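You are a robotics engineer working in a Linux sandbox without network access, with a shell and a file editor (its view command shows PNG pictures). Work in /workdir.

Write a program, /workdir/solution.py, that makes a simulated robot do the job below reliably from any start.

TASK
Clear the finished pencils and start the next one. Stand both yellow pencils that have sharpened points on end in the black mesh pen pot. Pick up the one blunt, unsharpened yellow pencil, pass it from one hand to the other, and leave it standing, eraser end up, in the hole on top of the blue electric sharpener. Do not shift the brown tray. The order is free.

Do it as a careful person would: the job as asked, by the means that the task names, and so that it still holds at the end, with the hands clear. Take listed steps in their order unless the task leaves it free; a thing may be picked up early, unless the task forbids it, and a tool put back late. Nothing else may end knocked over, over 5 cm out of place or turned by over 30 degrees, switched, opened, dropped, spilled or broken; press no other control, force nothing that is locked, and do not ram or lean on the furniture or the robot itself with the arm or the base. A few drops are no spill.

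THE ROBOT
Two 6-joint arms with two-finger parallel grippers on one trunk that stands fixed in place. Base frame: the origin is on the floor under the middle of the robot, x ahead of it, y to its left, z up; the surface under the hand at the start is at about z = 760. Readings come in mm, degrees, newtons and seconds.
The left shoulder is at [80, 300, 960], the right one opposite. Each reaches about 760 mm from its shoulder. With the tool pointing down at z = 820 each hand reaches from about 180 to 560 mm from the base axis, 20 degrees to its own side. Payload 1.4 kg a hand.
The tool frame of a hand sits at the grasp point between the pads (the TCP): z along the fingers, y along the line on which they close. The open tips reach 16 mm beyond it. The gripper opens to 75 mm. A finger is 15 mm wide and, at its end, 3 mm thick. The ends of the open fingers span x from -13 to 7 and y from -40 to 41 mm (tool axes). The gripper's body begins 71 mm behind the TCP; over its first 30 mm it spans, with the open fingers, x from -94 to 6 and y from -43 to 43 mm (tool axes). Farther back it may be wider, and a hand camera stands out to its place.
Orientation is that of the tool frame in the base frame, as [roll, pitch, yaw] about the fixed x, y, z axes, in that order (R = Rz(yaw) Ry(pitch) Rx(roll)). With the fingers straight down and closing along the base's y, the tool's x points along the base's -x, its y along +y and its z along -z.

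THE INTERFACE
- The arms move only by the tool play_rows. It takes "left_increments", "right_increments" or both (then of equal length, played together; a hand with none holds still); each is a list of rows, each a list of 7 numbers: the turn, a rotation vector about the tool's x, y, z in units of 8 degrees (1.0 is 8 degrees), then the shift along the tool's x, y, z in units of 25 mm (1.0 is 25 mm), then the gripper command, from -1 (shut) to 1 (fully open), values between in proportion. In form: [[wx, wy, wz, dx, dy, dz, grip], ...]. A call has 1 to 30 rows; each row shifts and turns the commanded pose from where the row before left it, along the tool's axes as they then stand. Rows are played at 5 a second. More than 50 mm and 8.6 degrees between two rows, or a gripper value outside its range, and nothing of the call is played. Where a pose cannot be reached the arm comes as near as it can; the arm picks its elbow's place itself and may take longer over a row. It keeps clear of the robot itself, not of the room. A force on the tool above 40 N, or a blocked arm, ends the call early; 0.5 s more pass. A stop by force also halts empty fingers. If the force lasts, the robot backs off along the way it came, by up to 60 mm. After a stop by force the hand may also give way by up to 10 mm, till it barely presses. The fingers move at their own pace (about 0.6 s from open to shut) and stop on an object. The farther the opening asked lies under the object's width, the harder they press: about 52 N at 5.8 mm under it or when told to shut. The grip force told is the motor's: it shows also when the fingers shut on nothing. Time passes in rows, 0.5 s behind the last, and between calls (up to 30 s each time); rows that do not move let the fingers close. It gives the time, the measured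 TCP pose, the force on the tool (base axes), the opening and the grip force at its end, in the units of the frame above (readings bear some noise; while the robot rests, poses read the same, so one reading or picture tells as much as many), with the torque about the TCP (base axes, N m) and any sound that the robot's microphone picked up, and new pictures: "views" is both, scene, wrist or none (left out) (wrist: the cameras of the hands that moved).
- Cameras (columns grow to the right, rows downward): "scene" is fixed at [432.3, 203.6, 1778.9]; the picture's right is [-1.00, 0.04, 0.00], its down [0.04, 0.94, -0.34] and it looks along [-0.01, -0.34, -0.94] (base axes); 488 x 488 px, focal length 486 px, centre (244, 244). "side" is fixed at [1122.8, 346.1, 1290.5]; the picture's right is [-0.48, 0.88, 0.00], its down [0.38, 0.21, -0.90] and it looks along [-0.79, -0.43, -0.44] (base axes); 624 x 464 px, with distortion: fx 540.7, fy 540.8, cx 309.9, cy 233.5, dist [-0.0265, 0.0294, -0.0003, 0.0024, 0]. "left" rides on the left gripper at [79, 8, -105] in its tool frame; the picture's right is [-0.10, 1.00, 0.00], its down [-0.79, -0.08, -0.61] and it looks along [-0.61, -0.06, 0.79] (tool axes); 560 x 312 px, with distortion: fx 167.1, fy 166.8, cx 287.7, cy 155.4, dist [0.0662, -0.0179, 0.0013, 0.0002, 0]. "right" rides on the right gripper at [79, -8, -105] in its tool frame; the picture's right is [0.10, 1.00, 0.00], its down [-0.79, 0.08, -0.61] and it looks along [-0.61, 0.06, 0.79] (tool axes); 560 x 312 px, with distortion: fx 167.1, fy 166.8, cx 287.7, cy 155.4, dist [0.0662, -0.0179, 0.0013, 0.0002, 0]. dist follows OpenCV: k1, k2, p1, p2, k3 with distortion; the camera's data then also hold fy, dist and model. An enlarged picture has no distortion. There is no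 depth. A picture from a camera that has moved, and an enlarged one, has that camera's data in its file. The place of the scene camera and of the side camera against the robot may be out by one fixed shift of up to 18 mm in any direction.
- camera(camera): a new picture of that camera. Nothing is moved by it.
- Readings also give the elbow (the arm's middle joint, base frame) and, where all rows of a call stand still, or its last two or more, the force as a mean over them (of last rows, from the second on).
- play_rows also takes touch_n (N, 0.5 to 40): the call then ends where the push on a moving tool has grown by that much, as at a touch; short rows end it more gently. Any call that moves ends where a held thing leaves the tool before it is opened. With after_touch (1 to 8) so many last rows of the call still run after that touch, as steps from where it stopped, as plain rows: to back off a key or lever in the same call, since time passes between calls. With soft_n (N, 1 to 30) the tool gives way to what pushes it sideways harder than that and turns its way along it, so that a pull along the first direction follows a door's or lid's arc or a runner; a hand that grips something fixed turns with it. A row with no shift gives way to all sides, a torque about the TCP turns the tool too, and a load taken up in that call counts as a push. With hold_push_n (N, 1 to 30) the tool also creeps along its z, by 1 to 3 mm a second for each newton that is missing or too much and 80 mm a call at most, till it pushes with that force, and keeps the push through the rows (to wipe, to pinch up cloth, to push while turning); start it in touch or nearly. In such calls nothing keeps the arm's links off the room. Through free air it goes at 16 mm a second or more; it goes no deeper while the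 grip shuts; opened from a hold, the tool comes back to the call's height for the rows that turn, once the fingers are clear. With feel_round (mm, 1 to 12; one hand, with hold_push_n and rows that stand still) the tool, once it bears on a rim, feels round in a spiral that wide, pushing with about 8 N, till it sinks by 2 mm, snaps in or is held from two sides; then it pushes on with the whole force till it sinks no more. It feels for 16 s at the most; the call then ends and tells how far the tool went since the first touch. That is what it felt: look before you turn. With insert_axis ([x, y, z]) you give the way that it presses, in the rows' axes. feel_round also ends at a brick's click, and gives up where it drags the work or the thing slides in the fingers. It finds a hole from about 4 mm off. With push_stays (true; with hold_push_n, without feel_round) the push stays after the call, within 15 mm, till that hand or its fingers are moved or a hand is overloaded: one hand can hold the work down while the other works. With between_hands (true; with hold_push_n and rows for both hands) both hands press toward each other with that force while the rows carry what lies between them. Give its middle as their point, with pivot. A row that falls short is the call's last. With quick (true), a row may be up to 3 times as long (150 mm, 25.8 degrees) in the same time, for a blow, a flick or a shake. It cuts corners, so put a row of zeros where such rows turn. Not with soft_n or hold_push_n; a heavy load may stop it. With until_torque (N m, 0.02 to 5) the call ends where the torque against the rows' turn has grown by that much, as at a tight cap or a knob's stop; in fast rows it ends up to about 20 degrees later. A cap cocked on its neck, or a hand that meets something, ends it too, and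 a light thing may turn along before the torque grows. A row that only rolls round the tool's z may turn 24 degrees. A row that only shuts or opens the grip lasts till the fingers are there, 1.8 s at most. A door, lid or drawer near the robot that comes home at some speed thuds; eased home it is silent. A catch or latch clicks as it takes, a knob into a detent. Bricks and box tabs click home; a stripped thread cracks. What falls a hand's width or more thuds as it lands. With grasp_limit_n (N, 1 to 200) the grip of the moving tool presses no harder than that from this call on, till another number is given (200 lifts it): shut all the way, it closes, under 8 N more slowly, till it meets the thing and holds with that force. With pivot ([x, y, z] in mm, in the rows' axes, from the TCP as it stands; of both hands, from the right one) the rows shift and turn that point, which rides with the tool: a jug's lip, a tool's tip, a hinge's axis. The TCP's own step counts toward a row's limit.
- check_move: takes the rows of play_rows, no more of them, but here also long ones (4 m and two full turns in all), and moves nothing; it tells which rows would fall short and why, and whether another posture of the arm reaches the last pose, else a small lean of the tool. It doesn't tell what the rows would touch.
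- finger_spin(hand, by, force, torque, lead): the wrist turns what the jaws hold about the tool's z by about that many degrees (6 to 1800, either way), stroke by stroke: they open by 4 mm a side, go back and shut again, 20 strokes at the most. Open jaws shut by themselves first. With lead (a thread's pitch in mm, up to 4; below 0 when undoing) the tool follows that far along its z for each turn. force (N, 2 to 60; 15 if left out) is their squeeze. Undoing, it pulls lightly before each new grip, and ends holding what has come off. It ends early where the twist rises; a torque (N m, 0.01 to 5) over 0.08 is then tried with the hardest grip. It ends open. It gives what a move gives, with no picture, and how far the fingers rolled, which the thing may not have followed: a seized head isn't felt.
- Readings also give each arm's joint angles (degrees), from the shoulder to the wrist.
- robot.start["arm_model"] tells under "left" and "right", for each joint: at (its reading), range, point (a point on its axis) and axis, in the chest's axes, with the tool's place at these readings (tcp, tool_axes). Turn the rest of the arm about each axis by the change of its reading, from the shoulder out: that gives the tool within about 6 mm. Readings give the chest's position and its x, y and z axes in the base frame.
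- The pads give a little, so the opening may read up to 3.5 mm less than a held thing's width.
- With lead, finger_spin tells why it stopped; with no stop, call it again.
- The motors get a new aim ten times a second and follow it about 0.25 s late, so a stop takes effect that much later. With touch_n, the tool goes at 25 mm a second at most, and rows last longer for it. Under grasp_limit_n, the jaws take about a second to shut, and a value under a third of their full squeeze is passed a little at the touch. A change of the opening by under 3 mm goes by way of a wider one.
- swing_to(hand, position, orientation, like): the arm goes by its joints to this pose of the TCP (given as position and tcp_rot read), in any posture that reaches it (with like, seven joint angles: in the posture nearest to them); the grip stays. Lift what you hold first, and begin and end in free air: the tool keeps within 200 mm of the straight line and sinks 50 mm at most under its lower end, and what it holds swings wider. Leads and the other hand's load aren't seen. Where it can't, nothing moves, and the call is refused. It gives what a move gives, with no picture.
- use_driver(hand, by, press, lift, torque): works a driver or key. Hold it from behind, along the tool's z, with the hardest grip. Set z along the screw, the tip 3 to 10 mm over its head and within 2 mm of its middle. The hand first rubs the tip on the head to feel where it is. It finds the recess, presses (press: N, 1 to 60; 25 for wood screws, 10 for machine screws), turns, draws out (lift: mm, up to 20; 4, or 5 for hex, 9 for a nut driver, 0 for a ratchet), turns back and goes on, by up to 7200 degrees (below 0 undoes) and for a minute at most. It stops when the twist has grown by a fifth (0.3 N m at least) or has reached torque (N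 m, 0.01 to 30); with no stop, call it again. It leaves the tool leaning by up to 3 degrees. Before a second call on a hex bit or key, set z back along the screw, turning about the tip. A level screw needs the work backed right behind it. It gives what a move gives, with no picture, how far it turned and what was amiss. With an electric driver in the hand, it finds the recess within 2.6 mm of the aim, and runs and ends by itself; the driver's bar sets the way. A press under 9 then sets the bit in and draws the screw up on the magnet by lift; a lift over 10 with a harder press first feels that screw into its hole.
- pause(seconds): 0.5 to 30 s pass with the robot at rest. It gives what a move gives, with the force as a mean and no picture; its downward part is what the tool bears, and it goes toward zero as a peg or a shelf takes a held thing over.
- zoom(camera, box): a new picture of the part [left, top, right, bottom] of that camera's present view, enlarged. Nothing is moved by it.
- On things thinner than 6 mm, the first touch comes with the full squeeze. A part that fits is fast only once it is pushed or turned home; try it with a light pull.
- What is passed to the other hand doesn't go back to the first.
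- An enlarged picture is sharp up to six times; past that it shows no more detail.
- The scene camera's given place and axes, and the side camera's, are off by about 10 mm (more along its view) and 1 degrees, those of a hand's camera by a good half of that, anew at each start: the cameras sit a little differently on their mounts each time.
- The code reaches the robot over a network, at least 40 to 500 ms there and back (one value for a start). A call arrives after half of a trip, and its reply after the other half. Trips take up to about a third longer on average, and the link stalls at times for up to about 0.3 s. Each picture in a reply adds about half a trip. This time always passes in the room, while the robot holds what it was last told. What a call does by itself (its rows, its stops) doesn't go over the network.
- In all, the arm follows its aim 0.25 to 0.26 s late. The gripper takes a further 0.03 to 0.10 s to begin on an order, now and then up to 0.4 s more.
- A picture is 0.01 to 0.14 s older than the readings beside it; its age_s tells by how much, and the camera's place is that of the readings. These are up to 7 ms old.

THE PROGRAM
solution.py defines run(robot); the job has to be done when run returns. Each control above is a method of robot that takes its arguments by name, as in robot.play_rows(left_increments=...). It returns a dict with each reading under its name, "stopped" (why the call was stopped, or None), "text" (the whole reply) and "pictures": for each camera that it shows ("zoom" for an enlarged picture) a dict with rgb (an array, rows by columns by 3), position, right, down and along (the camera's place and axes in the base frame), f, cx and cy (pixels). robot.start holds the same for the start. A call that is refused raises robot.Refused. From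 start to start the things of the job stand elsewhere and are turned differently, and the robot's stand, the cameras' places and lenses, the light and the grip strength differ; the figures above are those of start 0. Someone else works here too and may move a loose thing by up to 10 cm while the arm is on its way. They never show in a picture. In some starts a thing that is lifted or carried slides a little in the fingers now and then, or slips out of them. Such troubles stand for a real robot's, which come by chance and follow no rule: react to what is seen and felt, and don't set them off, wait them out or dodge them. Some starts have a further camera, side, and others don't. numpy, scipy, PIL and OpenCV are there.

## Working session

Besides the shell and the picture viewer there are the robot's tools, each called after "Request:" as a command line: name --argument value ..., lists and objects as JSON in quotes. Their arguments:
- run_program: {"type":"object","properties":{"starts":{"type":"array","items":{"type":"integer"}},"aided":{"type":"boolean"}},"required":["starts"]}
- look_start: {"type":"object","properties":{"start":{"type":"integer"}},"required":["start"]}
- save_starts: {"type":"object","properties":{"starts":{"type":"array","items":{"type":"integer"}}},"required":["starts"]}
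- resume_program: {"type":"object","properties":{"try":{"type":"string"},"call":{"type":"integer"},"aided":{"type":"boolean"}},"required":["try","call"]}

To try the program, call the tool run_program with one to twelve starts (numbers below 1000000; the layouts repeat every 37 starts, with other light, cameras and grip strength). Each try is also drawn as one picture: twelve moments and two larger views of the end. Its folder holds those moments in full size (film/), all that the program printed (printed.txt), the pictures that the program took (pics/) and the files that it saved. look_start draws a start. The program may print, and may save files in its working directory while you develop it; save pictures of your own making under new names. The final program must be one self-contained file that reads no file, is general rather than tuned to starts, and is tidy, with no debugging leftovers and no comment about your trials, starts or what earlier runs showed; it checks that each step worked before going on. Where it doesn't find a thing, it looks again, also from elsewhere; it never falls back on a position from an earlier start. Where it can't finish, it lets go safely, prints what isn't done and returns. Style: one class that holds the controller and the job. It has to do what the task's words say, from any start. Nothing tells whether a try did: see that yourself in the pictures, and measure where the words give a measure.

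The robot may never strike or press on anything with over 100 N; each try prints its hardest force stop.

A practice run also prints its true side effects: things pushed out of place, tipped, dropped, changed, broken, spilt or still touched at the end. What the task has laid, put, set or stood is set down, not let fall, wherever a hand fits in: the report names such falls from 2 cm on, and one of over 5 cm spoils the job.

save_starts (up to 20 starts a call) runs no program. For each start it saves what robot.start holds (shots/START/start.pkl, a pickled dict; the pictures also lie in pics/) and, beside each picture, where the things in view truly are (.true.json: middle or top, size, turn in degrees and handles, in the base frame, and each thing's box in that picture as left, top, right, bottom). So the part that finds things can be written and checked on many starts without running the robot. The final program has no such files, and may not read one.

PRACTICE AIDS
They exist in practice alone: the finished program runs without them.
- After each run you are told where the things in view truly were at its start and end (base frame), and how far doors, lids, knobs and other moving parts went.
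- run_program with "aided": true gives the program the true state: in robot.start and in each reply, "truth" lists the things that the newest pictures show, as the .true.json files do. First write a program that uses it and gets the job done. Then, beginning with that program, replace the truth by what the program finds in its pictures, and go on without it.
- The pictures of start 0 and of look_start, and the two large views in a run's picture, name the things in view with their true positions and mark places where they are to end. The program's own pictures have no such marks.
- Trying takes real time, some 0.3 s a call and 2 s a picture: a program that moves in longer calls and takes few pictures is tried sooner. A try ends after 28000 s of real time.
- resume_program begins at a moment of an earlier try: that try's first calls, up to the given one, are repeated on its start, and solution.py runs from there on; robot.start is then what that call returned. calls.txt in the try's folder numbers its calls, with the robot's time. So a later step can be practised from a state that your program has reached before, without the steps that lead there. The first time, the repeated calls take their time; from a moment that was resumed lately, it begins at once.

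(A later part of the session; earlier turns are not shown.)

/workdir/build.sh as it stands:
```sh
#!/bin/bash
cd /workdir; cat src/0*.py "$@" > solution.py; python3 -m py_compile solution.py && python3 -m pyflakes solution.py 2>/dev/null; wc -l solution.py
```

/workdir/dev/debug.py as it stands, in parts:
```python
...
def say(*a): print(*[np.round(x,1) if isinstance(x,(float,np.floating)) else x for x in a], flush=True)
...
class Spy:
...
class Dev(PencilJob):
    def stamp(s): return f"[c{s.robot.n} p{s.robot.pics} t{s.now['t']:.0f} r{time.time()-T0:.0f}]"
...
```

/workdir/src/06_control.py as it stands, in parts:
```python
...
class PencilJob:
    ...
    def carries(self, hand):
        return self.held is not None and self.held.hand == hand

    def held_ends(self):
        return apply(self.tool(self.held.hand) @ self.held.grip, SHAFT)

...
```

```bash
cd /workdir; cat > dev/faults.py <<'EOF'

# ================= fault injection (development only)
START=int(os.getcwd().split('start')[-1])
FAULTS=['drop:put_in_pot:0.15','drop:put_in_pot:0.6','drop:hand_over:0.1','drop:hand_over:0.7','drop:put_in_sharpener:0.3','drop:put_in_sharpener:0.99',
        'drop2:put_in_pot:0.1','drop2:put_in_pot:0.99','pot','pencil','sharpener','loose']
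FAULT=FAULTS[START%len(FAULTS)].split(':')
class Faulty(Dev):
    stage=None; fired=False; count=0
    def play(s,hand,path):
        if not s.fired and FAULT[0].startswith('drop') and s.stage==FAULT[1] and s.carries(hand) and (FAULT[0]=='drop' or len(s.potted)==1):
            s.fired=True; k=max(1,int(float(FAULT[2])*len(path)+.5)); super().play(hand,path[:k])
            say('   FAULT drop at',s.held_ends().ravel())
            s.robot.play_rows(**{hand+'_increments':[[0,0,0,0,0,0,-.3]]*4+[[0,0,0,0,0,0,-1]]*4}); path=path[k-1:]
        if FAULT[0]=='loose' and s.carries(hand) and s.stage and s.stage not in getattr(s,'did',[]):
            s.did=getattr(s,'did',[])+[s.stage]; say('   FAULT loose')
            s.robot.play_rows(**{hand+'_increments':[[0,0,0,0,0,0,-1]]*8},grasp_limit_n=1)
            super().play(hand,path); path=path[-1:]
            s.robot.play_rows(**{hand+'_increments':[[0,0,0,0,0,0,-1]]*8},grasp_limit_n=200)
        super().play(hand,path)
    def choose_pencil(s):
        if FAULT[0]=='pencil' and s.count<6:
            s.count+=1
            if s.count%2:
                p=sorted(s.lying,key=lambda p:(p.blunt,p.ends[:,2].max()))[0]; p.ends=p.ends+[[25,30,0],[20,45,0]]; say('   FAULT pencil')
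        return super().choose_pencil()
def _stage(name):
    f=getattr(Dev,name)
    def g(s):
        s.stage=name
        if name=='put_in_pot' and FAULT[0]=='pot' and s.count<4:
            s.count+=1
            if s.count%2:
                d=np.array([-50,-55,0] if s.count==1 else [15,20,0]); s.pot=s.pot+np.r_[d,0,0,0,0]; s.potted=[e+d for e in s.potted]; say('   FAULT pot')
        if name=='put_in_sharpener' and FAULT[0]=='sharpener' and s.count<2:
            s.count+=1; s.sharpener=s.sharpener+np.r_[(-50,-60) if s.count==1 else (8,9),0,0,0,0,0]; say('   FAULT sharpener')
        try: return f(s)
        finally: s.stage=None
    setattr(Faulty,name,g)
for _n in ('put_in_pot','hand_over','put_in_sharpener'): _stage(_n)
def run(robot):
    import sys
    out=sys.stdout; sys.stdout=open('log.txt','w')
    job=Faulty(Spy(robot))
    try: job.run(); say(job.stamp())
    except Exception: traceback.print_exc(file=sys.stdout); raise
    finally:
        sys.stdout.close(); sys.stdout=out
        print(FAULT,*[l[:110] for l in open('log.txt') if l.startswith(('Trouble','Done','Not done'))][:8],job.stamp(),sep='')
EOF
./build.sh dev/debug.py dev/faults.py
```

```text
1918 solution.py
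```

Request:
run_program --starts '[132,133,134,135,136,137,138,139,140,141,142,143]'

```text
start 132: the program ran to its end; ended at 637 s after 310 calls; force stops 0; side effects: none; picture: runs/019_start132/film.png
truly, at the start (base frame, mm): sharpened pencil middle [356.0, -27.0, 764.0], turned 89.0 degrees; pen pot top [474.0, 32.0, 764.0], turned -52.0 degrees; sharpened pencil middle [534.0, -152.0, 820.0], turned -173.0 degrees; unsharpened pencil middle [544.0, -245.0, 821.0], turned 2.0 degrees; electric sharpener hole top [423.0, 191.0, 872.0], turned -96.0 degrees; shavings bin middle [410.0, 203.0, 859.0], turned -96.0 degrees; steel ruler middle [403.0, -271.0, 780.0], turned -90.0 degrees; sharpener rotor middle [423.0, 191.0, 874.0], turned to -0.0 degrees (shut 0.0, open 360.0); electric pencil sharpener middle [423.0, 191.0, 840.0], turned -96.0 degrees; hole punch lever middle [525.0, -338.0, 846.0], turned to -0.0 degrees (shut 0.0, open 16.0); sharpener lead middle [498.0, 272.0, 771.0]; pencil tray middle [535.0, -262.0, 802.0], turned -90.0 degrees; hole punch middle [535.0, -338.0, 807.0], turned -90.0 degrees; small barrel plug middle [414.0, 137.0, 781.0], turned -6.0 degrees; eraser middle [360.0, 490.0, 766.0], turned -65.0 degrees; extension cord middle [484.0, 181.0, 710.0]
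truly, at the end (base frame, mm): sharpened pencil middle [494.0, 37.0, 842.0], turned 178.0 degrees; pen pot top [474.0, 32.0, 764.0], turned -52.0 degrees; sharpened pencil middle [458.0, 46.0, 844.0], turned 129.0 degrees; unsharpened pencil middle [423.0, 191.0, 967.0], turned -97.0 degrees; electric sharpener hole top [423.0, 191.0, 872.0], turned -96.0 degrees; eraser middle [360.0, 490.0, 766.0], turned -65.0 degrees; hole punch lever middle [525.0, -338.0, 846.0], turned to -0.0 degrees (shut 0.0, open 16.0); thick black cable middle [384.0, -681.0, 753.0]; notepad middle [460.0, 650.0, 764.0], turned -86.0 degrees; hole punch middle [535.0, -338.0, 807.0], turned -90.0 degrees; steel ruler middle [403.0, -271.0, 780.0], turned -90.0 degrees; shavings bin middle [410.0, 203.0, 859.0], turned -96.0 degrees; thick cable connector middle [584.0, -674.0, 788.0], turned 27.0 degrees; marker pen middle [600.0, 450.0, 769.0], turned -10.0 degrees
truly, parts that move: sharpener rotor turns from 0 (shut) to 360 (open) degrees: -0 at the start, -0 to -0 on the way, -0 at the end; hole punch lever turns from 0 (shut) to 16 (open) degrees: -0 at the start, -0 to -0 on the way, -0 at the end; clamp lever turns from -3 (shut) to 75 (open) degrees: -0.5 at the start, -0.5 to -0.5 on the way, -0.5 at the end
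['drop', 'put_in_pot', '0.15']Trouble: the pencil has slipped out of the fingers.
Done.
[c310 p103 t637 r1146]

start 133: the program ran to its end; ended at 572 s after 278 calls; force stops 0; side effects: tray pencil was dropped, not set down; picture: runs/019_start133/film.png
truly, at the start (base frame, mm): sharpened pencil middle [366.0, 42.0, 764.0], turned 177.0 degrees; pen pot top [584.0, 85.0, 764.0], turned -29.0 degrees; sharpened pencil middle [534.0, -102.0, 820.0], turned -173.0 degrees; unsharpened pencil middle [544.0, -195.0, 821.0], turned 2.0 degrees; electric sharpener hole top [423.0, 241.0, 872.0], turned -96.0 degrees; shavings bin middle [410.0, 253.0, 859.0], turned -96.0 degrees; steel ruler middle [403.0, -221.0, 780.0], turned -90.0 degrees; sharpener rotor middle [423.0, 241.0, 874.0], turned to -0.0 degrees (shut 0.0, open 360.0); hole punch lever middle [525.0, -288.0, 846.0], turned to -0.0 degrees (shut 0.0, open 16.0); electric pencil sharpener middle [423.0, 241.0, 840.0], turned -96.0 degrees; hole punch middle [535.0, -288.0, 807.0], turned -90.0 degrees; pencil tray middle [535.0, -212.0, 802.0], turned -90.0 degrees; small barrel plug middle [414.0, 187.0, 781.0], turned -6.0 degrees; sharpener lead middle [498.0, 322.0, 771.0]; square work board middle [611.0, -251.0, 782.0], turned -89.0 degrees; extension cord middle [484.0, 231.0, 710.0]
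truly, at the end (base frame, mm): sharpened pencil middle [565.0, 75.0, 842.0], turned 46.0 degrees; pen pot top [583.0, 84.0, 764.0], turned -28.0 degrees; sharpened pencil middle [565.0, 66.0, 857.0], turned -175.0 degrees; unsharpened pencil middle [424.0, 241.0, 967.0], turned -175.0 degrees; eraser middle [360.0, 540.0, 766.0], turned -65.0 degrees; thick black cable middle [384.0, -631.0, 753.0]; shavings bin middle [410.0, 253.0, 859.0], turned -96.0 degrees; notepad middle [460.0, 700.0, 764.0], turned -86.0 degrees; hole punch lever middle [525.0, -287.0, 846.0], turned to -0.0 degrees (shut 0.0, open 16.0); thick cable connector middle [584.0, -624.0, 788.0], turned 27.0 degrees; electric pencil sharpener middle [423.0, 241.0, 840.0], turned -96.0 degrees; sharpener lead middle [498.0, 322.0, 771.0]; marker pen middle [600.0, 500.0, 769.0], turned -10.0 degrees; thin black lead middle [373.0, -753.0, 727.0]; hole punch middle [535.0, -287.0, 807.0], turned -90.0 degrees
truly, parts that move: sharpener rotor turns from 0 (shut) to 360 (open) degrees: -0 at the start, -0 to -0 on the way, -0 at the end; hole punch lever turns from 0 (shut) to 16 (open) degrees: -0 at the start, -0 to -0 on the way, -0 at the end; clamp lever turns from -3 (shut) to 75 (open) degrees: -0.5 at the start, -0.5 to -0.5 on the way, -0.5 at the end
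['drop', 'put_in_pot', '0.6']Trouble: the pencil has slipped out of the fingers.
Done.
[c278 p89 t572 r1105]

start 134: the program ran to its end; ended at 583 s after 316 calls; force stops 0; side effects: none; picture: runs/019_start134/film.png
truly, at the start (base frame, mm): sharpened pencil middle [494.0, 57.0, 764.0], turned -164.0 degrees; pen pot top [696.0, -52.0, 764.0], turned 63.0 degrees; sharpened pencil middle [584.0, -152.0, 820.0], turned -173.0 degrees; unsharpened pencil middle [594.0, -245.0, 821.0], turned 2.0 degrees; electric sharpener hole top [473.0, 191.0, 872.0], turned -96.0 degrees; steel ruler middle [453.0, -271.0, 780.0], turned -90.0 degrees; shavings bin middle [460.0, 203.0, 859.0], turned -96.0 degrees; electric pencil sharpener middle [473.0, 191.0, 840.0], turned -96.0 degrees; hole punch lever middle [575.0, -338.0, 846.0], turned to -0.0 degrees (shut 0.0, open 16.0); sharpener lead middle [548.0, 272.0, 771.0]; small barrel plug middle [464.0, 137.0, 781.0], turned -6.0 degrees; pencil tray middle [585.0, -262.0, 802.0], turned -90.0 degrees; hole punch middle [585.0, -338.0, 807.0], turned -90.0 degrees; eraser middle [410.0, 490.0, 766.0], turned -65.0 degrees; extension cord middle [534.0, 181.0, 710.0]; square work board middle [661.0, -301.0, 782.0], turned -89.0 degrees
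truly, at the end (base frame, mm): sharpened pencil middle [712.0, -41.0, 841.0], turned -148.0 degrees; pen pot top [696.0, -52.0, 764.0], turned 63.0 degrees; sharpened pencil middle [679.0, -67.0, 844.0], turned -158.0 degrees; unsharpened pencil middle [473.0, 191.0, 967.0], turned -5.0 degrees; electric sharpener hole top [473.0, 191.0, 872.0], turned -96.0 degrees; eraser middle [410.0, 490.0, 766.0], turned -65.0 degrees; thick black cable middle [434.0, -681.0, 753.0]; notepad middle [510.0, 650.0, 764.0], turned -86.0 degrees; hole punch lever middle [575.0, -338.0, 846.0], turned to -0.0 degrees (shut 0.0, open 16.0); steel ruler middle [453.0, -271.0, 780.0], turned -90.0 degrees; shavings bin middle [460.0, 203.0, 859.0], turned -96.0 degrees; hole punch middle [585.0, -338.0, 807.0], turned -90.0 degrees
truly, parts that move: hole punch lever turns from 0 (shut) to 16 (open) degrees: -0 at the start, -0 to -0 on the way, -0 at the end; sharpener rotor turns from 0 (shut) to 360 (open) degrees: -0 at the start, -0 to -0 on the way, -0 at the end; clamp lever turns from -3 (shut) to 75 (open) degrees: -0.5 at the start, -0.5 to -0.5 on the way, -0.5 at the end
['drop', 'hand_over', '0.1']Trouble: the pencil has slipped out of the fingers.
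Done.
[c316 p104 t582 r1034]

start 135: the program ran to its end; ended at 980 s after 386 calls; force stops 0; side effects: tray pencil on the floor; tray pencil was dropped, not set down; picture: runs/019_start135/film.png
truly, at the start (base frame, mm): sharpened pencil middle [476.0, -94.0, 764.0], turned -168.0 degrees; pen pot top [627.0, 43.0, 764.0], turned 2.0 degrees; sharpened pencil middle [634.0, -152.0, 820.0], turned -173.0 degrees; unsharpened pencil middle [644.0, -245.0, 821.0], turned 2.0 degrees; electric sharpener hole top [523.0, 191.0, 872.0], turned -96.0 degrees; steel ruler middle [503.0, -271.0, 780.0], turned -90.0 degrees; shavings bin middle [510.0, 203.0, 859.0], turned -96.0 degrees; sharpener rotor middle [523.0, 191.0, 874.0], turned to -0.0 degrees (shut 0.0, open 360.0); electric pencil sharpener middle [523.0, 191.0, 840.0], turned -96.0 degrees; small barrel plug middle [514.0, 137.0, 781.0], turned -6.0 degrees; hole punch lever middle [625.0, -338.0, 846.0], turned to -0.0 degrees (shut 0.0, open 16.0); sharpener lead middle [598.0, 272.0, 771.0]; eraser middle [460.0, 490.0, 766.0], turned -65.0 degrees; pencil tray middle [635.0, -262.0, 802.0], turned -90.0 degrees; hole punch middle [635.0, -338.0, 807.0], turned -90.0 degrees; extension cord middle [584.0, 181.0, 710.0]
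truly, at the end (base frame, mm): sharpened pencil middle [647.0, 45.0, 841.0], turned 179.0 degrees; pen pot top [627.0, 43.0, 764.0], turned 2.0 degrees; sharpened pencil middle [606.0, 48.0, 844.0], turned 153.0 degrees; unsharpened pencil middle [269.0, -135.0, 30.0], turned -53.0 degrees; electric sharpener hole top [523.0, 191.0, 872.0], turned -96.0 degrees; eraser middle [460.0, 490.0, 766.0], turned -65.0 degrees; thick black cable middle [484.0, -681.0, 753.0]; hole punch lever middle [625.0, -338.0, 846.0], turned to -0.0 degrees (shut 0.0, open 16.0); steel ruler middle [503.0, -271.0, 780.0], turned -90.0 degrees; notepad middle [560.0, 650.0, 764.0], turned -86.0 degrees
truly, parts that move: sharpener rotor turns from 0 (shut) to 360 (open) degrees: -0 at the start, -0 to -0 on the way, -0 at the end; hole punch lever turns from 0 (shut) to 16 (open) degrees: -0 at the start, -0 to -0 on the way, -0 at the end
['drop', 'hand_over', '0.7']Trouble: the pencil has slipped out of the fingers.
Trouble: a pencil is not to be seen.
Trouble: a pencil is not to be seen.
Not done: the blunt pencil is not in the sharpener.
[c386 p157 t980 r1958]

start 136: the program ran to its end; ended at 643 s after 309 calls; force stops 0; side effects: none; picture: runs/019_start136/film.png
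truly, at the start (base frame, mm): sharpened pencil middle [452.0, -71.0, 764.0], turned -89.0 degrees; pen pot top [700.0, -101.0, 764.0], turned -20.0 degrees; sharpened pencil middle [584.0, -202.0, 820.0], turned -173.0 degrees; unsharpened pencil middle [594.0, -295.0, 821.0], turned 2.0 degrees; electric sharpener hole top [473.0, 141.0, 872.0], turned -96.0 degrees; steel ruler middle [453.0, -321.0, 780.0], turned -90.0 degrees; shavings bin middle [460.0, 153.0, 859.0], turned -96.0 degrees; sharpener rotor middle [473.0, 141.0, 874.0], turned to -0.0 degrees (shut 0.0, open 360.0); eraser middle [410.0, 440.0, 766.0], turned -65.0 degrees; electric pencil sharpener middle [473.0, 141.0, 840.0], turned -96.0 degrees; hole punch lever middle [575.0, -388.0, 846.0], turned to -0.0 degrees (shut 0.0, open 16.0); sharpener lead middle [548.0, 222.0, 771.0]; pencil tray middle [585.0, -312.0, 802.0], turned -90.0 degrees; hole punch middle [585.0, -388.0, 807.0], turned -90.0 degrees; small barrel plug middle [464.0, 87.0, 781.0], turned -6.0 degrees; extension cord middle [534.0, 131.0, 710.0]
truly, at the end (base frame, mm): sharpened pencil middle [720.0, -100.0, 841.0], turned -172.0 degrees; pen pot top [700.0, -101.0, 764.0], turned -20.0 degrees; sharpened pencil middle [719.0, -91.0, 842.0], turned -172.0 degrees; unsharpened pencil middle [407.0, 88.0, 778.0], turned -23.0 degrees; electric sharpener hole top [473.0, 141.0, 872.0], turned -96.0 degrees; eraser middle [410.0, 440.0, 766.0], turned -65.0 degrees; hole punch lever middle [575.0, -388.0, 846.0], turned to -0.0 degrees (shut 0.0, open 16.0); notepad middle [510.0, 600.0, 764.0], turned -86.0 degrees; steel ruler middle [453.0, -321.0, 780.0], turned -90.0 degrees; thick black cable middle [434.0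, -731.0, 753.0]; hole punch middle [585.0, -388.0, 807.0], turned -90.0 degrees
truly, parts that move: sharpener rotor turns from 0 (shut) to 360 (open) degrees: -0 at the start, -0 to -0 on the way, -0 at the end; hole punch lever turns from 0 (shut) to 16 (open) degrees: -0 at the start, -0 to -0 on the way, -0 at the end; clamp lever turns from -3 (shut) to 75 (open) degrees: -0.5 at the start, -0.5 to -0.5 on the way, -0.5 at the end
['drop', 'put_in_sharpener', '0.3']Trouble: the pencil has slipped out of the fingers.
Trouble: a pencil lies where no hand can grasp it.
Trouble: a pencil lies where no hand can grasp it.
Not done: the blunt pencil is not in the sharpener.
[c309 p109 t628 r1081]

start 137: the program ran to its end; ended at 590 s after 334 calls; force stops 0; side effects: none; picture: runs/019_start137/film.png
truly, at the start (base frame, mm): sharpened pencil middle [526.0, -61.0, 764.0], turned 171.0 degrees; pen pot top [633.0, 29.0, 764.0], turned -19.0 degrees; sharpened pencil middle [634.0, -152.0, 820.0], turned -173.0 degrees; unsharpened pencil middle [644.0, -245.0, 821.0], turned 2.0 degrees; electric sharpener hole top [523.0, 191.0, 872.0], turned -96.0 degrees; steel ruler middle [503.0, -271.0, 780.0], turned -90.0 degrees; shavings bin middle [510.0, 203.0, 859.0], turned -96.0 degrees; electric pencil sharpener middle [523.0, 191.0, 840.0], turned -96.0 degrees; small barrel plug middle [514.0, 137.0, 781.0], turned -6.0 degrees; sharpener lead middle [598.0, 272.0, 771.0]; eraser middle [460.0, 490.0, 766.0], turned -65.0 degrees; hole punch lever middle [625.0, -338.0, 846.0], turned to -0.0 degrees (shut 0.0, open 16.0); pencil tray middle [635.0, -262.0, 802.0], turned -90.0 degrees; hole punch middle [635.0, -338.0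, 807.0], turned -90.0 degrees; extension cord middle [584.0, 181.0, 710.0]; square work board middle [711.0, -301.0, 782.0], turned -89.0 degrees
truly, at the end (base frame, mm): sharpened pencil middle [652.0, 36.0, 842.0], turned -171.0 degrees; pen pot top [633.0, 29.0, 764.0], turned -19.0 degrees; sharpened pencil middle [654.0, 27.0, 844.0], turned 7.0 degrees; unsharpened pencil middle [523.0, 191.0, 967.0], turned -166.0 degrees; eraser middle [460.0, 490.0, 766.0], turned -65.0 degrees; thick black cable middle [484.0, -681.0, 753.0]; notepad middle [560.0, 650.0, 764.0], turned -86.0 degrees; hole punch lever middle [625.0, -338.0, 846.0], turned to -0.0 degrees (shut 0.0, open 16.0)
truly, parts that move: hole punch lever turns from 0 (shut) to 16 (open) degrees: -0 at the start, -0 to -0 on the way, -0 at the end; sharpener rotor turns from 0 (shut) to 360 (open) degrees: -0 at the start, -0 to 1074.1 on the way, 1074.1 at the end
['drop', 'put_in_sharpener', '0.99']Done.
[c334 p104 t590 r1077]

start 138: the program ran to its end; ended at 829 s after 397 calls; force stops 0; side effects: none; picture: runs/019_start138/film.png
truly, at the start (base frame, mm): sharpened pencil middle [510.0, -48.0, 764.0], turned 134.0 degrees; pen pot top [704.0, 9.0, 764.0], turned 98.0 degrees; sharpened pencil middle [584.0, -152.0, 820.0], turned -173.0 degrees; unsharpened pencil middle [594.0, -245.0, 821.0], turned 2.0 degrees; electric sharpener hole top [473.0, 191.0, 872.0], turned -96.0 degrees; shavings bin middle [460.0, 203.0, 859.0], turned -96.0 degrees; steel ruler middle [453.0, -271.0, 780.0], turned -90.0 degrees; electric pencil sharpener middle [473.0, 191.0, 840.0], turned -96.0 degrees; hole punch lever middle [575.0, -338.0, 846.0],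 turned to -0.0 degrees (shut 0.0, open 16.0); sharpener lead middle [548.0, 272.0, 771.0]; small barrel plug middle [464.0, 137.0, 781.0], turned -6.0 degrees; pencil tray middle [585.0, -262.0, 802.0], turned -90.0 degrees; hole punch middle [585.0, -338.0, 807.0], turned -90.0 degrees; eraser middle [410.0, 490.0, 766.0], turned -65.0 degrees; extension cord middle [534.0, 181.0, 710.0]; square work board middle [661.0, -301.0, 782.0], turned -89.0 degrees
truly, at the end (base frame, mm): sharpened pencil middle [722.0, -2.0, 843.0], turned -23.0 degrees; pen pot top [704.0, 9.0, 764.0], turned 98.0 degrees; sharpened pencil middle [726.0, 6.0, 844.0], turned -23.0 degrees; unsharpened pencil middle [473.0, 190.0, 967.0], turned 170.0 degrees; electric sharpener hole top [473.0, 191.0, 872.0], turned -96.0 degrees; eraser middle [410.0, 490.0, 766.0], turned -65.0 degrees; thick black cable middle [434.0, -681.0, 753.0]; hole punch lever middle [575.0, -338.0, 846.0], turned to -0.0 degrees (shut 0.0, open 16.0); notepad middle [510.0, 650.0, 764.0], turned -86.0 degrees; steel ruler middle [453.0, -271.0, 780.0], turned -90.0 degrees; hole punch middle [585.0, -338.0, 807.0], turned -90.0 degrees; shavings bin middle [460.0, 203.0, 859.0], turned -96.0 degrees
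truly, parts that move: hole punch lever turns from 0 (shut) to 16 (open) degrees: -0 at the start, -0 to -0 on the way, -0 at the end; sharpener rotor turns from 0 (shut) to 360 (open) degrees: -0 at the start, -0 to -0 on the way, -0 at the end; clamp lever turns from -3 (shut) to 75 (open) degrees: -0.5 at the start, -0.5 to -0.5 on the way, -0.5 at the end
['drop2', 'put_in_pot', '0.1']Trouble: the pencil has slipped out of the fingers.
Done.
[c397 p121 t828 r1537]

start 139: the program ran to its end; ended at 724 s after 351 calls; force stops 0; side effects: none; picture: runs/019_start139/film.png
truly, at the start (base frame, mm): sharpened pencil middle [496.0, -23.0, 764.0], turned 53.0 degrees; pen pot top [685.0, -26.0, 764.0], turned -165.0 degrees; sharpened pencil middle [584.0, -152.0, 820.0], turned -173.0 degrees; unsharpened pencil middle [594.0, -245.0, 821.0], turned 2.0 degrees; electric sharpener hole top [473.0, 191.0, 872.0], turned -96.0 degrees; steel ruler middle [453.0, -271.0, 780.0], turned -90.0 degrees; shavings bin middle [460.0, 203.0, 859.0], turned -96.0 degrees; electric pencil sharpener middle [473.0, 191.0, 840.0], turned -96.0 degrees; hole punch lever middle [575.0, -338.0, 846.0], turned to -0.0 degrees (shut 0.0, open 16.0); sharpener lead middle [548.0, 272.0, 771.0]; small barrel plug middle [464.0, 137.0, 781.0], turned -6.0 degrees; pencil tray middle [585.0, -262.0, 802.0], turned -90.0 degrees; hole punch middle [585.0, -338.0, 807.0], turned -90.0 degrees; eraser middle [410.0, 490.0, 766.0], turned -65.0 degrees; extension cord middle [534.0, 181.0, 710.0]; square work board middle [661.0, -301.0, 782.0], turned -89.0 degrees
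truly, at the end (base frame, mm): sharpened pencil middle [706.0, -18.0, 844.0], turned 6.0 degrees; pen pot top [685.0, -26.0, 764.0], turned -165.0 degrees; sharpened pencil middle [706.0, -26.0, 843.0], turned 6.0 degrees; unsharpened pencil middle [474.0, 191.0, 967.0], turned 168.0 degrees; electric sharpener hole top [473.0, 191.0, 872.0], turned -96.0 degrees; eraser middle [410.0, 490.0, 766.0], turned -65.0 degrees; hole punch lever middle [575.0, -338.0, 846.0], turned to -0.0 degrees (shut 0.0, open 16.0); thick black cable middle [434.0, -681.0, 753.0]; notepad middle [510.0, 650.0, 764.0], turned -86.0 degrees; steel ruler middle [453.0, -271.0, 780.0], turned -90.0 degrees; hole punch middle [585.0, -338.0, 807.0], turned -90.0 degrees; thick cable connector middle [634.0, -674.0, 788.0], turned 27.0 degrees; shavings bin middle [460.0, 203.0, 859.0], turned -96.0 degrees
truly, parts that move: hole punch lever turns from 0 (shut) to 16 (open) degrees: -0 at the start, -0 to -0 on the way, -0 at the end; sharpener rotor turns from 0 (shut) to 360 (open) degrees: -0 at the start, -0 to -0 on the way, 0 at the end; clamp lever turns from -3 (shut) to 75 (open) degrees: -0.5 at the start, -0.5 to -0.5 on the way, -0.5 at the end
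['drop2', 'put_in_pot', '0.99']Trouble: the pencil has slipped out of the fingers.
Done.
[c351 p93 t724 r1319]

start 140: the program ran to its end; ended at 567 s after 301 calls; force stops 0; side effects: none; picture: runs/019_start140/film.png
truly, at the start (base frame, mm): sharpened pencil middle [418.0, -82.0, 764.0], turned -54.0 degrees; pen pot top [586.0, -100.0, 764.0], turned -102.0 degrees; sharpened pencil middle [584.0, -202.0, 820.0], turned -173.0 degrees; unsharpened pencil middle [594.0, -295.0, 821.0], turned 2.0 degrees; electric sharpener hole top [473.0, 141.0, 872.0], turned -96.0 degrees; steel ruler middle [453.0, -321.0, 780.0], turned -90.0 degrees; shavings bin middle [460.0, 153.0, 859.0], turned -96.0 degrees; sharpener rotor middle [473.0, 141.0, 874.0], turned to -0.0 degrees (shut 0.0, open 360.0); eraser middle [410.0, 440.0, 766.0], turned -65.0 degrees; electric pencil sharpener middle [473.0, 141.0, 840.0], turned -96.0 degrees; hole punch lever middle [575.0, -388.0, 846.0], turned to -0.0 degrees (shut 0.0, open 16.0); sharpener lead middle [548.0, 222.0, 771.0]; pencil tray middle [585.0, -312.0, 802.0], turned -90.0 degrees; hole punch middle [585.0, -388.0, 807.0], turned -90.0 degrees; small barrel plug middle [464.0, 87.0, 781.0], turned -6.0 degrees; extension cord middle [534.0, 131.0, 710.0]
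truly, at the end (base frame, mm): sharpened pencil middle [607.0, -98.0, 842.0], turned -174.0 degrees; pen pot top [587.0, -95.0, 764.0], turned -102.0 degrees; sharpened pencil middle [568.0, -103.0, 843.0], turned -147.0 degrees; unsharpened pencil middle [474.0, 141.0, 967.0], turned 157.0 degrees; electric sharpener hole top [473.0, 141.0, 872.0], turned -96.0 degrees; eraser middle [410.0, 440.0, 766.0], turned -65.0 degrees; hole punch lever middle [575.0, -388.0, 846.0], turned to -0.0 degrees (shut 0.0, open 16.0); notepad middle [510.0, 600.0, 764.0], turned -86.0 degrees; steel ruler middle [453.0, -321.0, 780.0], turned -90.0 degrees; thick black cable middle [434.0, -731.0, 753.0]; hole punch middle [585.0, -388.0, 807.0], turned -90.0 degrees
truly, parts that move: sharpener rotor turns from 0 (shut) to 360 (open) degrees: -0 at the start, -0 to -0 on the way, -0 at the end; hole punch lever turns from 0 (shut) to 16 (open) degrees: -0 at the start, -0 to -0 on the way, -0 at the end
['pot']Trouble: the pot is no longer where it was seen.
Done.
[c301 p110 t567 r1057]

start 141: the program ran to its end; ended at 671 s after 316 calls; force stops 0; side effects: none; picture: runs/019_start141/film.png
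truly, at the start (base frame, mm): sharpened pencil middle [489.0, -71.0, 764.0], turned 166.0 degrees; pen pot top [653.0, -12.0, 764.0], turned -1.0 degrees; sharpened pencil middle [634.0, -202.0, 820.0], turned -173.0 degrees; unsharpened pencil middle [644.0, -295.0, 821.0], turned 2.0 degrees; electric sharpener hole top [523.0, 141.0, 872.0], turned -96.0 degrees; steel ruler middle [503.0, -321.0, 780.0], turned -90.0 degrees; shavings bin middle [510.0, 153.0, 859.0], turned -96.0 degrees; eraser middle [460.0, 440.0, 766.0], turned -65.0 degrees; sharpener rotor middle [523.0, 141.0, 874.0], turned to -0.0 degrees (shut 0.0, open 360.0); electric pencil sharpener middle [523.0, 141.0, 840.0], turned -96.0 degrees; sharpener lead middle [598.0, 222.0, 771.0]; hole punch lever middle [625.0, -388.0, 846.0], turned to -0.0 degrees (shut 0.0, open 16.0); pencil tray middle [635.0, -312.0, 802.0], turned -90.0 degrees; small barrel plug middle [514.0, 87.0, 781.0], turned -6.0 degrees; hole punch middle [635.0, -388.0, 807.0], turned -90.0 degrees; extension cord middle [584.0, 131.0, 710.0]
truly, at the end (base frame, mm): sharpened pencil middle [672.0, -9.0, 841.0], turned -178.0 degrees; pen pot top [653.0, -12.0, 764.0], turned -1.0 degrees; sharpened pencil middle [632.0, -11.0, 844.0], turned 159.0 degrees; unsharpened pencil middle [523.0, 141.0, 967.0], turned -155.0 degrees; electric sharpener hole top [523.0, 141.0, 872.0], turned -96.0 degrees; eraser middle [460.0, 440.0, 766.0], turned -65.0 degrees; hole punch lever middle [625.0, -388.0, 846.0], turned to -0.0 degrees (shut 0.0, open 16.0); steel ruler middle [503.0, -321.0, 780.0], turned -90.0 degrees; notepad middle [560.0, 600.0, 764.0], turned -86.0 degrees; thick black cable middle [484.0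, -731.0, 753.0]; hole punch middle [635.0, -388.0, 807.0], turned -90.0 degrees
truly, parts that move: sharpener rotor turns from 0 (shut) to 360 (open) degrees: -0 at the start, -0 to -0 on the way, -0 at the end; hole punch lever turns from 0 (shut) to 16 (open) degrees: -0 at the start, -0 to -0 on the way, -0 at the end
['pencil']Trouble: the pencil is no longer where it was seen.
Trouble: the pencil is no longer where it was seen.
Trouble: the pencil is no longer where it was seen.
Done.
[c316 p124 t671 r1225]

start 142: the program ran to its end; ended at 902 s after 448 calls; force stops 0; side effects: none; picture: runs/019_start142/film.png
truly, at the start (base frame, mm): sharpened pencil middle [390.0, 14.0, 764.0], turned 178.0 degrees; pen pot top [568.0, -43.0, 764.0], turned 6.0 degrees; sharpened pencil middle [534.0, -152.0, 820.0], turned -173.0 degrees; unsharpened pencil middle [544.0, -245.0, 821.0], turned 2.0 degrees; electric sharpener hole top [423.0, 191.0, 872.0], turned -96.0 degrees; shavings bin middle [410.0, 203.0, 859.0], turned -96.0 degrees; steel ruler middle [403.0, -271.0, 780.0], turned -90.0 degrees; sharpener rotor middle [423.0, 191.0, 874.0], turned to -0.0 degrees (shut 0.0, open 360.0); electric pencil sharpener middle [423.0, 191.0, 840.0], turned -96.0 degrees; hole punch lever middle [525.0, -338.0, 846.0], turned to -0.0 degrees (shut 0.0, open 16.0); sharpener lead middle [498.0, 272.0, 771.0]; pencil tray middle [535.0, -262.0, 802.0], turned -90.0 degrees; hole punch middle [535.0, -338.0, 807.0], turned -90.0 degrees; small barrel plug middle [414.0, 137.0, 781.0], turned -6.0 degrees; extension cord middle [484.0, 181.0, 710.0]; eraser middle [360.0, 490.0, 766.0], turned -65.0 degrees
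truly, at the end (base frame, mm): sharpened pencil middle [588.0, -39.0, 842.0], turned 176.0 degrees; pen pot top [568.0, -43.0, 764.0], turned 6.0 degrees; sharpened pencil middle [552.0, -28.0, 844.0], turned 125.0 degrees; unsharpened pencil middle [423.0, 191.0, 967.0], turned -175.0 degrees; electric sharpener hole top [423.0, 191.0, 872.0], turned -96.0 degrees; eraser middle [360.0, 490.0, 766.0], turned -65.0 degrees; hole punch lever middle [525.0, -338.0, 846.0], turned to -0.0 degrees (shut 0.0, open 16.0); thick black cable middle [384.0, -681.0, 753.0]; notepad middle [460.0, 650.0, 764.0], turned -86.0 degrees; hole punch middle [535.0, -338.0, 807.0], turned -90.0 degrees; steel ruler middle [403.0, -271.0, 780.0], turned -90.0 degrees; sharpener rotor middle [423.0, 191.0, 874.0], turned to 0.0 degrees (shut 0.0, open 360.0); thick cable connector middle [584.0, -674.0, 788.0], turned 27.0 degrees; shavings bin middle [410.0, 203.0, 859.0], turned -96.0 degrees; marker pen middle [600.0, 450.0, 769.0], turned -10.0 degrees; pencil tray middle [535.0, -262.0, 802.0], turned -90.0 degrees
truly, parts that move: sharpener rotor turns from 0 (shut) to 360 (open) degrees: -0 at the start, -0 to -0 on the way, 0 at the end; hole punch lever turns from 0 (shut) to 16 (open) degrees: -0 at the start, -0 to -0 on the way, -0 at the end
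['sharpener']Trouble: pencil and sharpener are no longer as they were seen.
Trouble: pencil and sharpener are no longer as they were seen.
Trouble: pencil and sharpener are no longer as they were seen.
Done.
[c448 p134 t902 r1888]

start 143: the program ran to its end; ended at 574 s after 262 calls; force stops 0; side effects: none; picture: runs/019_start143/film.png
truly, at the start (base frame, mm): sharpened pencil middle [458.0, -54.0, 764.0], turned 50.0 degrees; pen pot top [588.0, 38.0, 764.0], turned -178.0 degrees; sharpened pencil middle [584.0, -152.0, 820.0], turned -173.0 degrees; unsharpened pencil middle [594.0, -245.0, 821.0], turned 2.0 degrees; electric sharpener hole top [473.0, 191.0, 872.0], turned -96.0 degrees; steel ruler middle [453.0, -271.0, 780.0], turned -90.0 degrees; shavings bin middle [460.0, 203.0, 859.0], turned -96.0 degrees; electric pencil sharpener middle [473.0, 191.0, 840.0], turned -96.0 degrees; hole punch lever middle [575.0, -338.0, 846.0], turned to -0.0 degrees (shut 0.0, open 16.0); sharpener lead middle [548.0, 272.0, 771.0]; small barrel plug middle [464.0, 137.0, 781.0], turned -6.0 degrees; pencil tray middle [585.0, -262.0, 802.0], turned -90.0 degrees; hole punch middle [585.0, -338.0, 807.0], turned -90.0 degrees; eraser middle [410.0, 490.0, 766.0], turned -65.0 degrees; extension cord middle [534.0, 181.0, 710.0]; square work board middle [661.0, -301.0, 782.0], turned -89.0 degrees
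truly, at the end (base frame, mm): sharpened pencil middle [609.0, 42.0, 843.0], turned 3.0 degrees; pen pot top [588.0, 38.0, 764.0], turned -178.0 degrees; sharpened pencil middle [569.0, 29.0, 844.0], turned -169.0 degrees; unsharpened pencil middle [473.0, 191.0, 967.0], turned -161.0 degrees; electric sharpener hole top [473.0, 191.0, 872.0], turned -96.0 degrees; eraser middle [410.0, 490.0, 766.0], turned -65.0 degrees; hole punch lever middle [575.0, -338.0, 846.0], turned to -0.0 degrees (shut 0.0, open 16.0); thick black cable middle [434.0, -681.0, 753.0]; notepad middle [510.0, 650.0, 764.0], turned -86.0 degrees; steel ruler middle [453.0, -271.0, 780.0], turned -90.0 degrees; hole punch middle [585.0, -338.0, 807.0], turned -90.0 degrees; shavings bin middle [460.0, 203.0, 859.0], turned -96.0 degrees
truly, parts that move: hole punch lever turns from 0 (shut) to 16 (open) degrees: -0 at the start, -0 to -0 on the way, -0 at the end; sharpener rotor turns from 0 (shut) to 360 (open) degrees: -0 at the start, -0 to -0 on the way, -0 at the end; clamp lever turns from -3 (shut) to 75 (open) degrees: -0.5 at the start, -0.5 to -0.5 on the way, -0.5 at the end
['loose']Done.
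[c262 p89 t574 r1083]
```

```bash
cd /workdir; for s in 133 135 136 137 139 140 142; do echo "=== $s"; grep -A14 -m1 "FAULT" runs/019_start$s/log.txt | grep -v "play off" | cut -c1-175; done
```

```text
=== 133
   FAULT drop at [ 565.7  107.4 1368.4  608.5   54.8 1190.9]
Trouble: the pencil has slipped out of the fingers.
[c111 p45 t226 r466] look_round
   potted 51 [-56, -60, 59, 20, 28, -91]
   pot [581.1  85.9 854.7  41.1] shp [420.8 241.8 921.1  83.9] potted 1 lying B[445, -196, 824, 635, -189, 818] S[439, -112, 820, 627, -88, 819]
[c119 p51 t233 r488] pick_up
   pick left at145.0 ang148.0 y[-0.  0.] dep3.1 roll -14.0 merit 1.2 [627. -88. 819.] 
   glide l True 16 miss [-0.4  1.  -1.9] 0.3deg F[-4.1  3.6  0.6] lead 5.2
   shut l 6.1 54.0
[c142 p53 t276 r545] put_in_pot
   grip [54, 55] at145.0 ang148.0 y[-0.  0.] dep3.1 -> at151.6 ang147.7 y[ 0.  -0.3] dep1.3
   confirm 57 [-0.7 -0.5  1. ]
   line l [557.8  76.9 921.7] miss [-1.8 -3.1  0.4] 1.0deg F[-1.5  0.1  1.3]
   confirm 59 [ 0.4 -1.  -5.1]
[c154 p59 t300 r603] look_round
=== 135
   FAULT drop at [ 380.4 -102.6  923.4  534.6    8.2  931.3]
Trouble: the pencil has slipped out of the fingers.
[c210 p79 t416 r795] look_round
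   potted 83 [82, 0, 58, -36, 4, -91] [-75, 34, 59, 28, -20, -91]
   potted 105 [82, 0, 58, -36, 4, -91] [-75, 34, 59, 28, -20, -91]
   pot [640.4  33.  856.   41.2] shp [537.6 183.2 921.   83.2] potted 2 lying
[c270 p105 t608 r1158] pick_up
Trouble: a pencil is not to be seen.
[c270 p105 t608 r1158] look_round
   potted 109 [82, 0, 58, -36, 4, -91] [-75, 34, 59, 28, -20, -91]
   potted 131 [82, 0, 58, -36, 4, -91] [-75, 34, 59, 28, -20, -91]
   pot [640.4  33.  856.   41.1] shp [537.6 183.2 921.   83.1] potted 2 lying
[c328 p131 t792 r1537] pick_up
Trouble: a pencil is not to be seen.
[c328 p131 t792 r1537] look_round
=== 136
   FAULT drop at [ 489.9   64.4 1096.3  496.4   28.9  909.8]
Trouble: the pencil has slipped out of the fingers.
[c285 p91 t591 r1007] look_round
   potted 95 [80, 15, 64, -28, 0, -91] [82, 5, 60, -32, -8, -91]
   pot [705.5 -99.1 856.2  41.4] shp [476.4 142.4 921.   84.3] potted 2 lying B[324, 126, 764, 497, 53, 794]
[c299 p99 t628 r1052] pick_up
   no pick [[324.  126.1 764.3]
 [497.   53.5 793.7]]
Trouble: a pencil lies where no hand can grasp it.
[c299 p99 t628 r1054] look_round
   potted 104 [81, 15, 61, -32, 0, -91] [82, 5, 60, -32, -8, -91]
   pot [705.4 -98.9 856.2  41.4] shp [476.5 142.4 921.   84.3] potted 2 lying B[324, 126, 764, 497, 53, 794]
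[c304 p104 t628 r1066] pick_up
   no pick [[324.  126.1 764.3]
 [497.   53.5 793.7]]
=== 137
   FAULT drop at [ 529.2  193.4 1136.2  525.2  194.9  946.2]
   grip [89, 90] at85.0 ang8.0 y[0. 0.] dep0.3 -> at118.0 ang10.0 y[-0.1  0.5] dep-0.7
   grip [91, 92] at118.0 ang10.0 y[-0.1  0.5] dep-0.7 -> at152.1 ang9.8 y[ 0.1 -0.4] dep-0.9
   grip [93, 94] at152.1 ang9.8 y[ 0.1 -0.4] dep-0.9 -> at157.2 ang9.7 y[ 0.1 -0.7] dep-0.6
   grip [95, 96] at157.2 ang9.7 y[ 0.1 -0.7] dep-0.6 -> at157.6 ang10.1 y[-0.3 -1.1] dep-1.4
   glide l True 22 miss [-0.1  0.3  0.3] 0.1deg F[ 0.4 -0.4  2.1] lead 4.4
   confirm 98 [-0.  -0.1 -0.1]
[c323 p98 t562 r1042] look_round
   potted 102 [81, 17, 58, -36, 0, -91] [82, 3, 57, -36, -8, -91]
   seated 104 True
   pot [638.4  34.  856.1  41.1] shp [526.3 194.9 921.1  84.5] potted 2 lying
Done.
[c334 p104 t590 r1077]
=== 139
   FAULT drop at [ 693.   -43.6 1077.   683.   -44.9  887.2]
Trouble: the pencil has slipped out of the fingers.
[c203 p69 t434 r771] look_round
   potted 74 [82, 8, 61, -32, 4, -91] [82, 3, 57, -36, -4, -91]
   pot [680.6 -28.5 858.1  41.5] shp [469.6 191.4 920.9  83.6] potted 2 lying B[492, -249, 826, 682, -244, 823]
[c210 p74 t444 r794] pick_up
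   pick right at95.0 ang164.0 y[-0.  0.] dep1.4 roll -14.0 merit 6.8 [ 682. -244.  823.] 
   glide r True 12 miss [-0.2  0.1 -0.4] 0.1deg F[-1.7 -0.1  1.3] lead 5.1
   shut r 6.2 53.1
[c228 p76 t480 r840] hand_over
   grip [77, 78] at95.0 ang164.0 y[-0.  0.] dep1.4 -> at97.4 ang163.9 y[-0.5  1.2] dep-0.7
   grip [79, 80, 81] at97.4 ang163.9 y[-0.5  1.2] dep-0.7 -> at95.4 ang164.1 y[1.1 1.4] dep0.9
   glide l True 13 miss [ 0.3  0.6 -1.2] 0.2deg F[-2.   0.5  0.6] lead 2.2
   shut l 6.0 53.1
[c255 p81 t537 r967] put_in_sharpener
=== 140
   FAULT pot
[c107 p45 t195 r391] put_in_pot
   grip [46, 47] at125.0 ang0.0 y[0. 0.] dep4.3 -> at128.6 ang0.3 y[ 0.1 -0.5] dep2.6
Trouble: the pot is no longer where it was seen.
[c126 p53 t243 r477] look_round
   potted 60
   pot [ 595.7 -102.5  855.    41.5] shp [482.7 138.3 921.   83.9] potted 0 lying B[506, -300, 825, 696, -294, 820] S[501, -216, 820, 690, -192, 821]
[c135 p60 t254 r512] put_in_pot
   grip [61, 62] at128.6 ang0.3 y[ 0.1 -0.5] dep2.6 -> at128.7 ang-1.1 y[ 0.1 -0.5] dep4.0
   confirm 64 [-0.4  0.1  2. ]
   line r [ 600.1 -102.3  892.3] miss [-0.  1. -2.] 1.0deg F[ 0.2 -0.4  2.3]
   confirm 66 [0.  0.  3.7]
[c147 p66 t283 r558] look_round
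   potted 72 [82, 3, 57, -36, -8, -91]
   pot [ 596.1 -102.5  855.    41.4] shp [482.7 138.2 921.   84.1] potted 1 lying B[506, -300, 825, 696, -294, 820] S[501, -216, 820, 690, -192, 821]
=== 142
   FAULT sharpener
[c230 p84 t450 r905] put_in_sharpener
   grip [85, 86] at155.0 ang24.0 y[0. 0.] dep2.4 -> at158.3 ang24.2 y[ 0.  -0.2] dep1.8
Trouble: pencil and sharpener are no longer as they were seen.
[c246 p90 t496 r1015] look_round
   potted 96 [81, 2, 67, -24, 12, -91] [-55, 50, 71, 36, 12, -91]
   pot [569.8 -43.4 856.   41.4] shp [424. 192. 921.  84.] potted 2 lying
   FAULT sharpener
[c256 p96 t522 r1066] put_in_sharpener
   grip [97, 98] at158.3 ang24.2 y[ 0.  -0.2] dep1.8 -> at155.4 ang23.8 y[ 0.1 -0.6] dep0.9
Trouble: pencil and sharpener are no longer as they were seen.
[c272 p102 t568 r1151] look_round
   potted 107 [-55, 50, 71, 36, 12, -91] [82, 3, 58, -36, 8, -91]
   pot [569.8 -43.5 856.   41.4] shp [425.1 202.9 921.   84. ] potted 2 lying
[c282 p107 t595 r1211] put_in_sharpener
```

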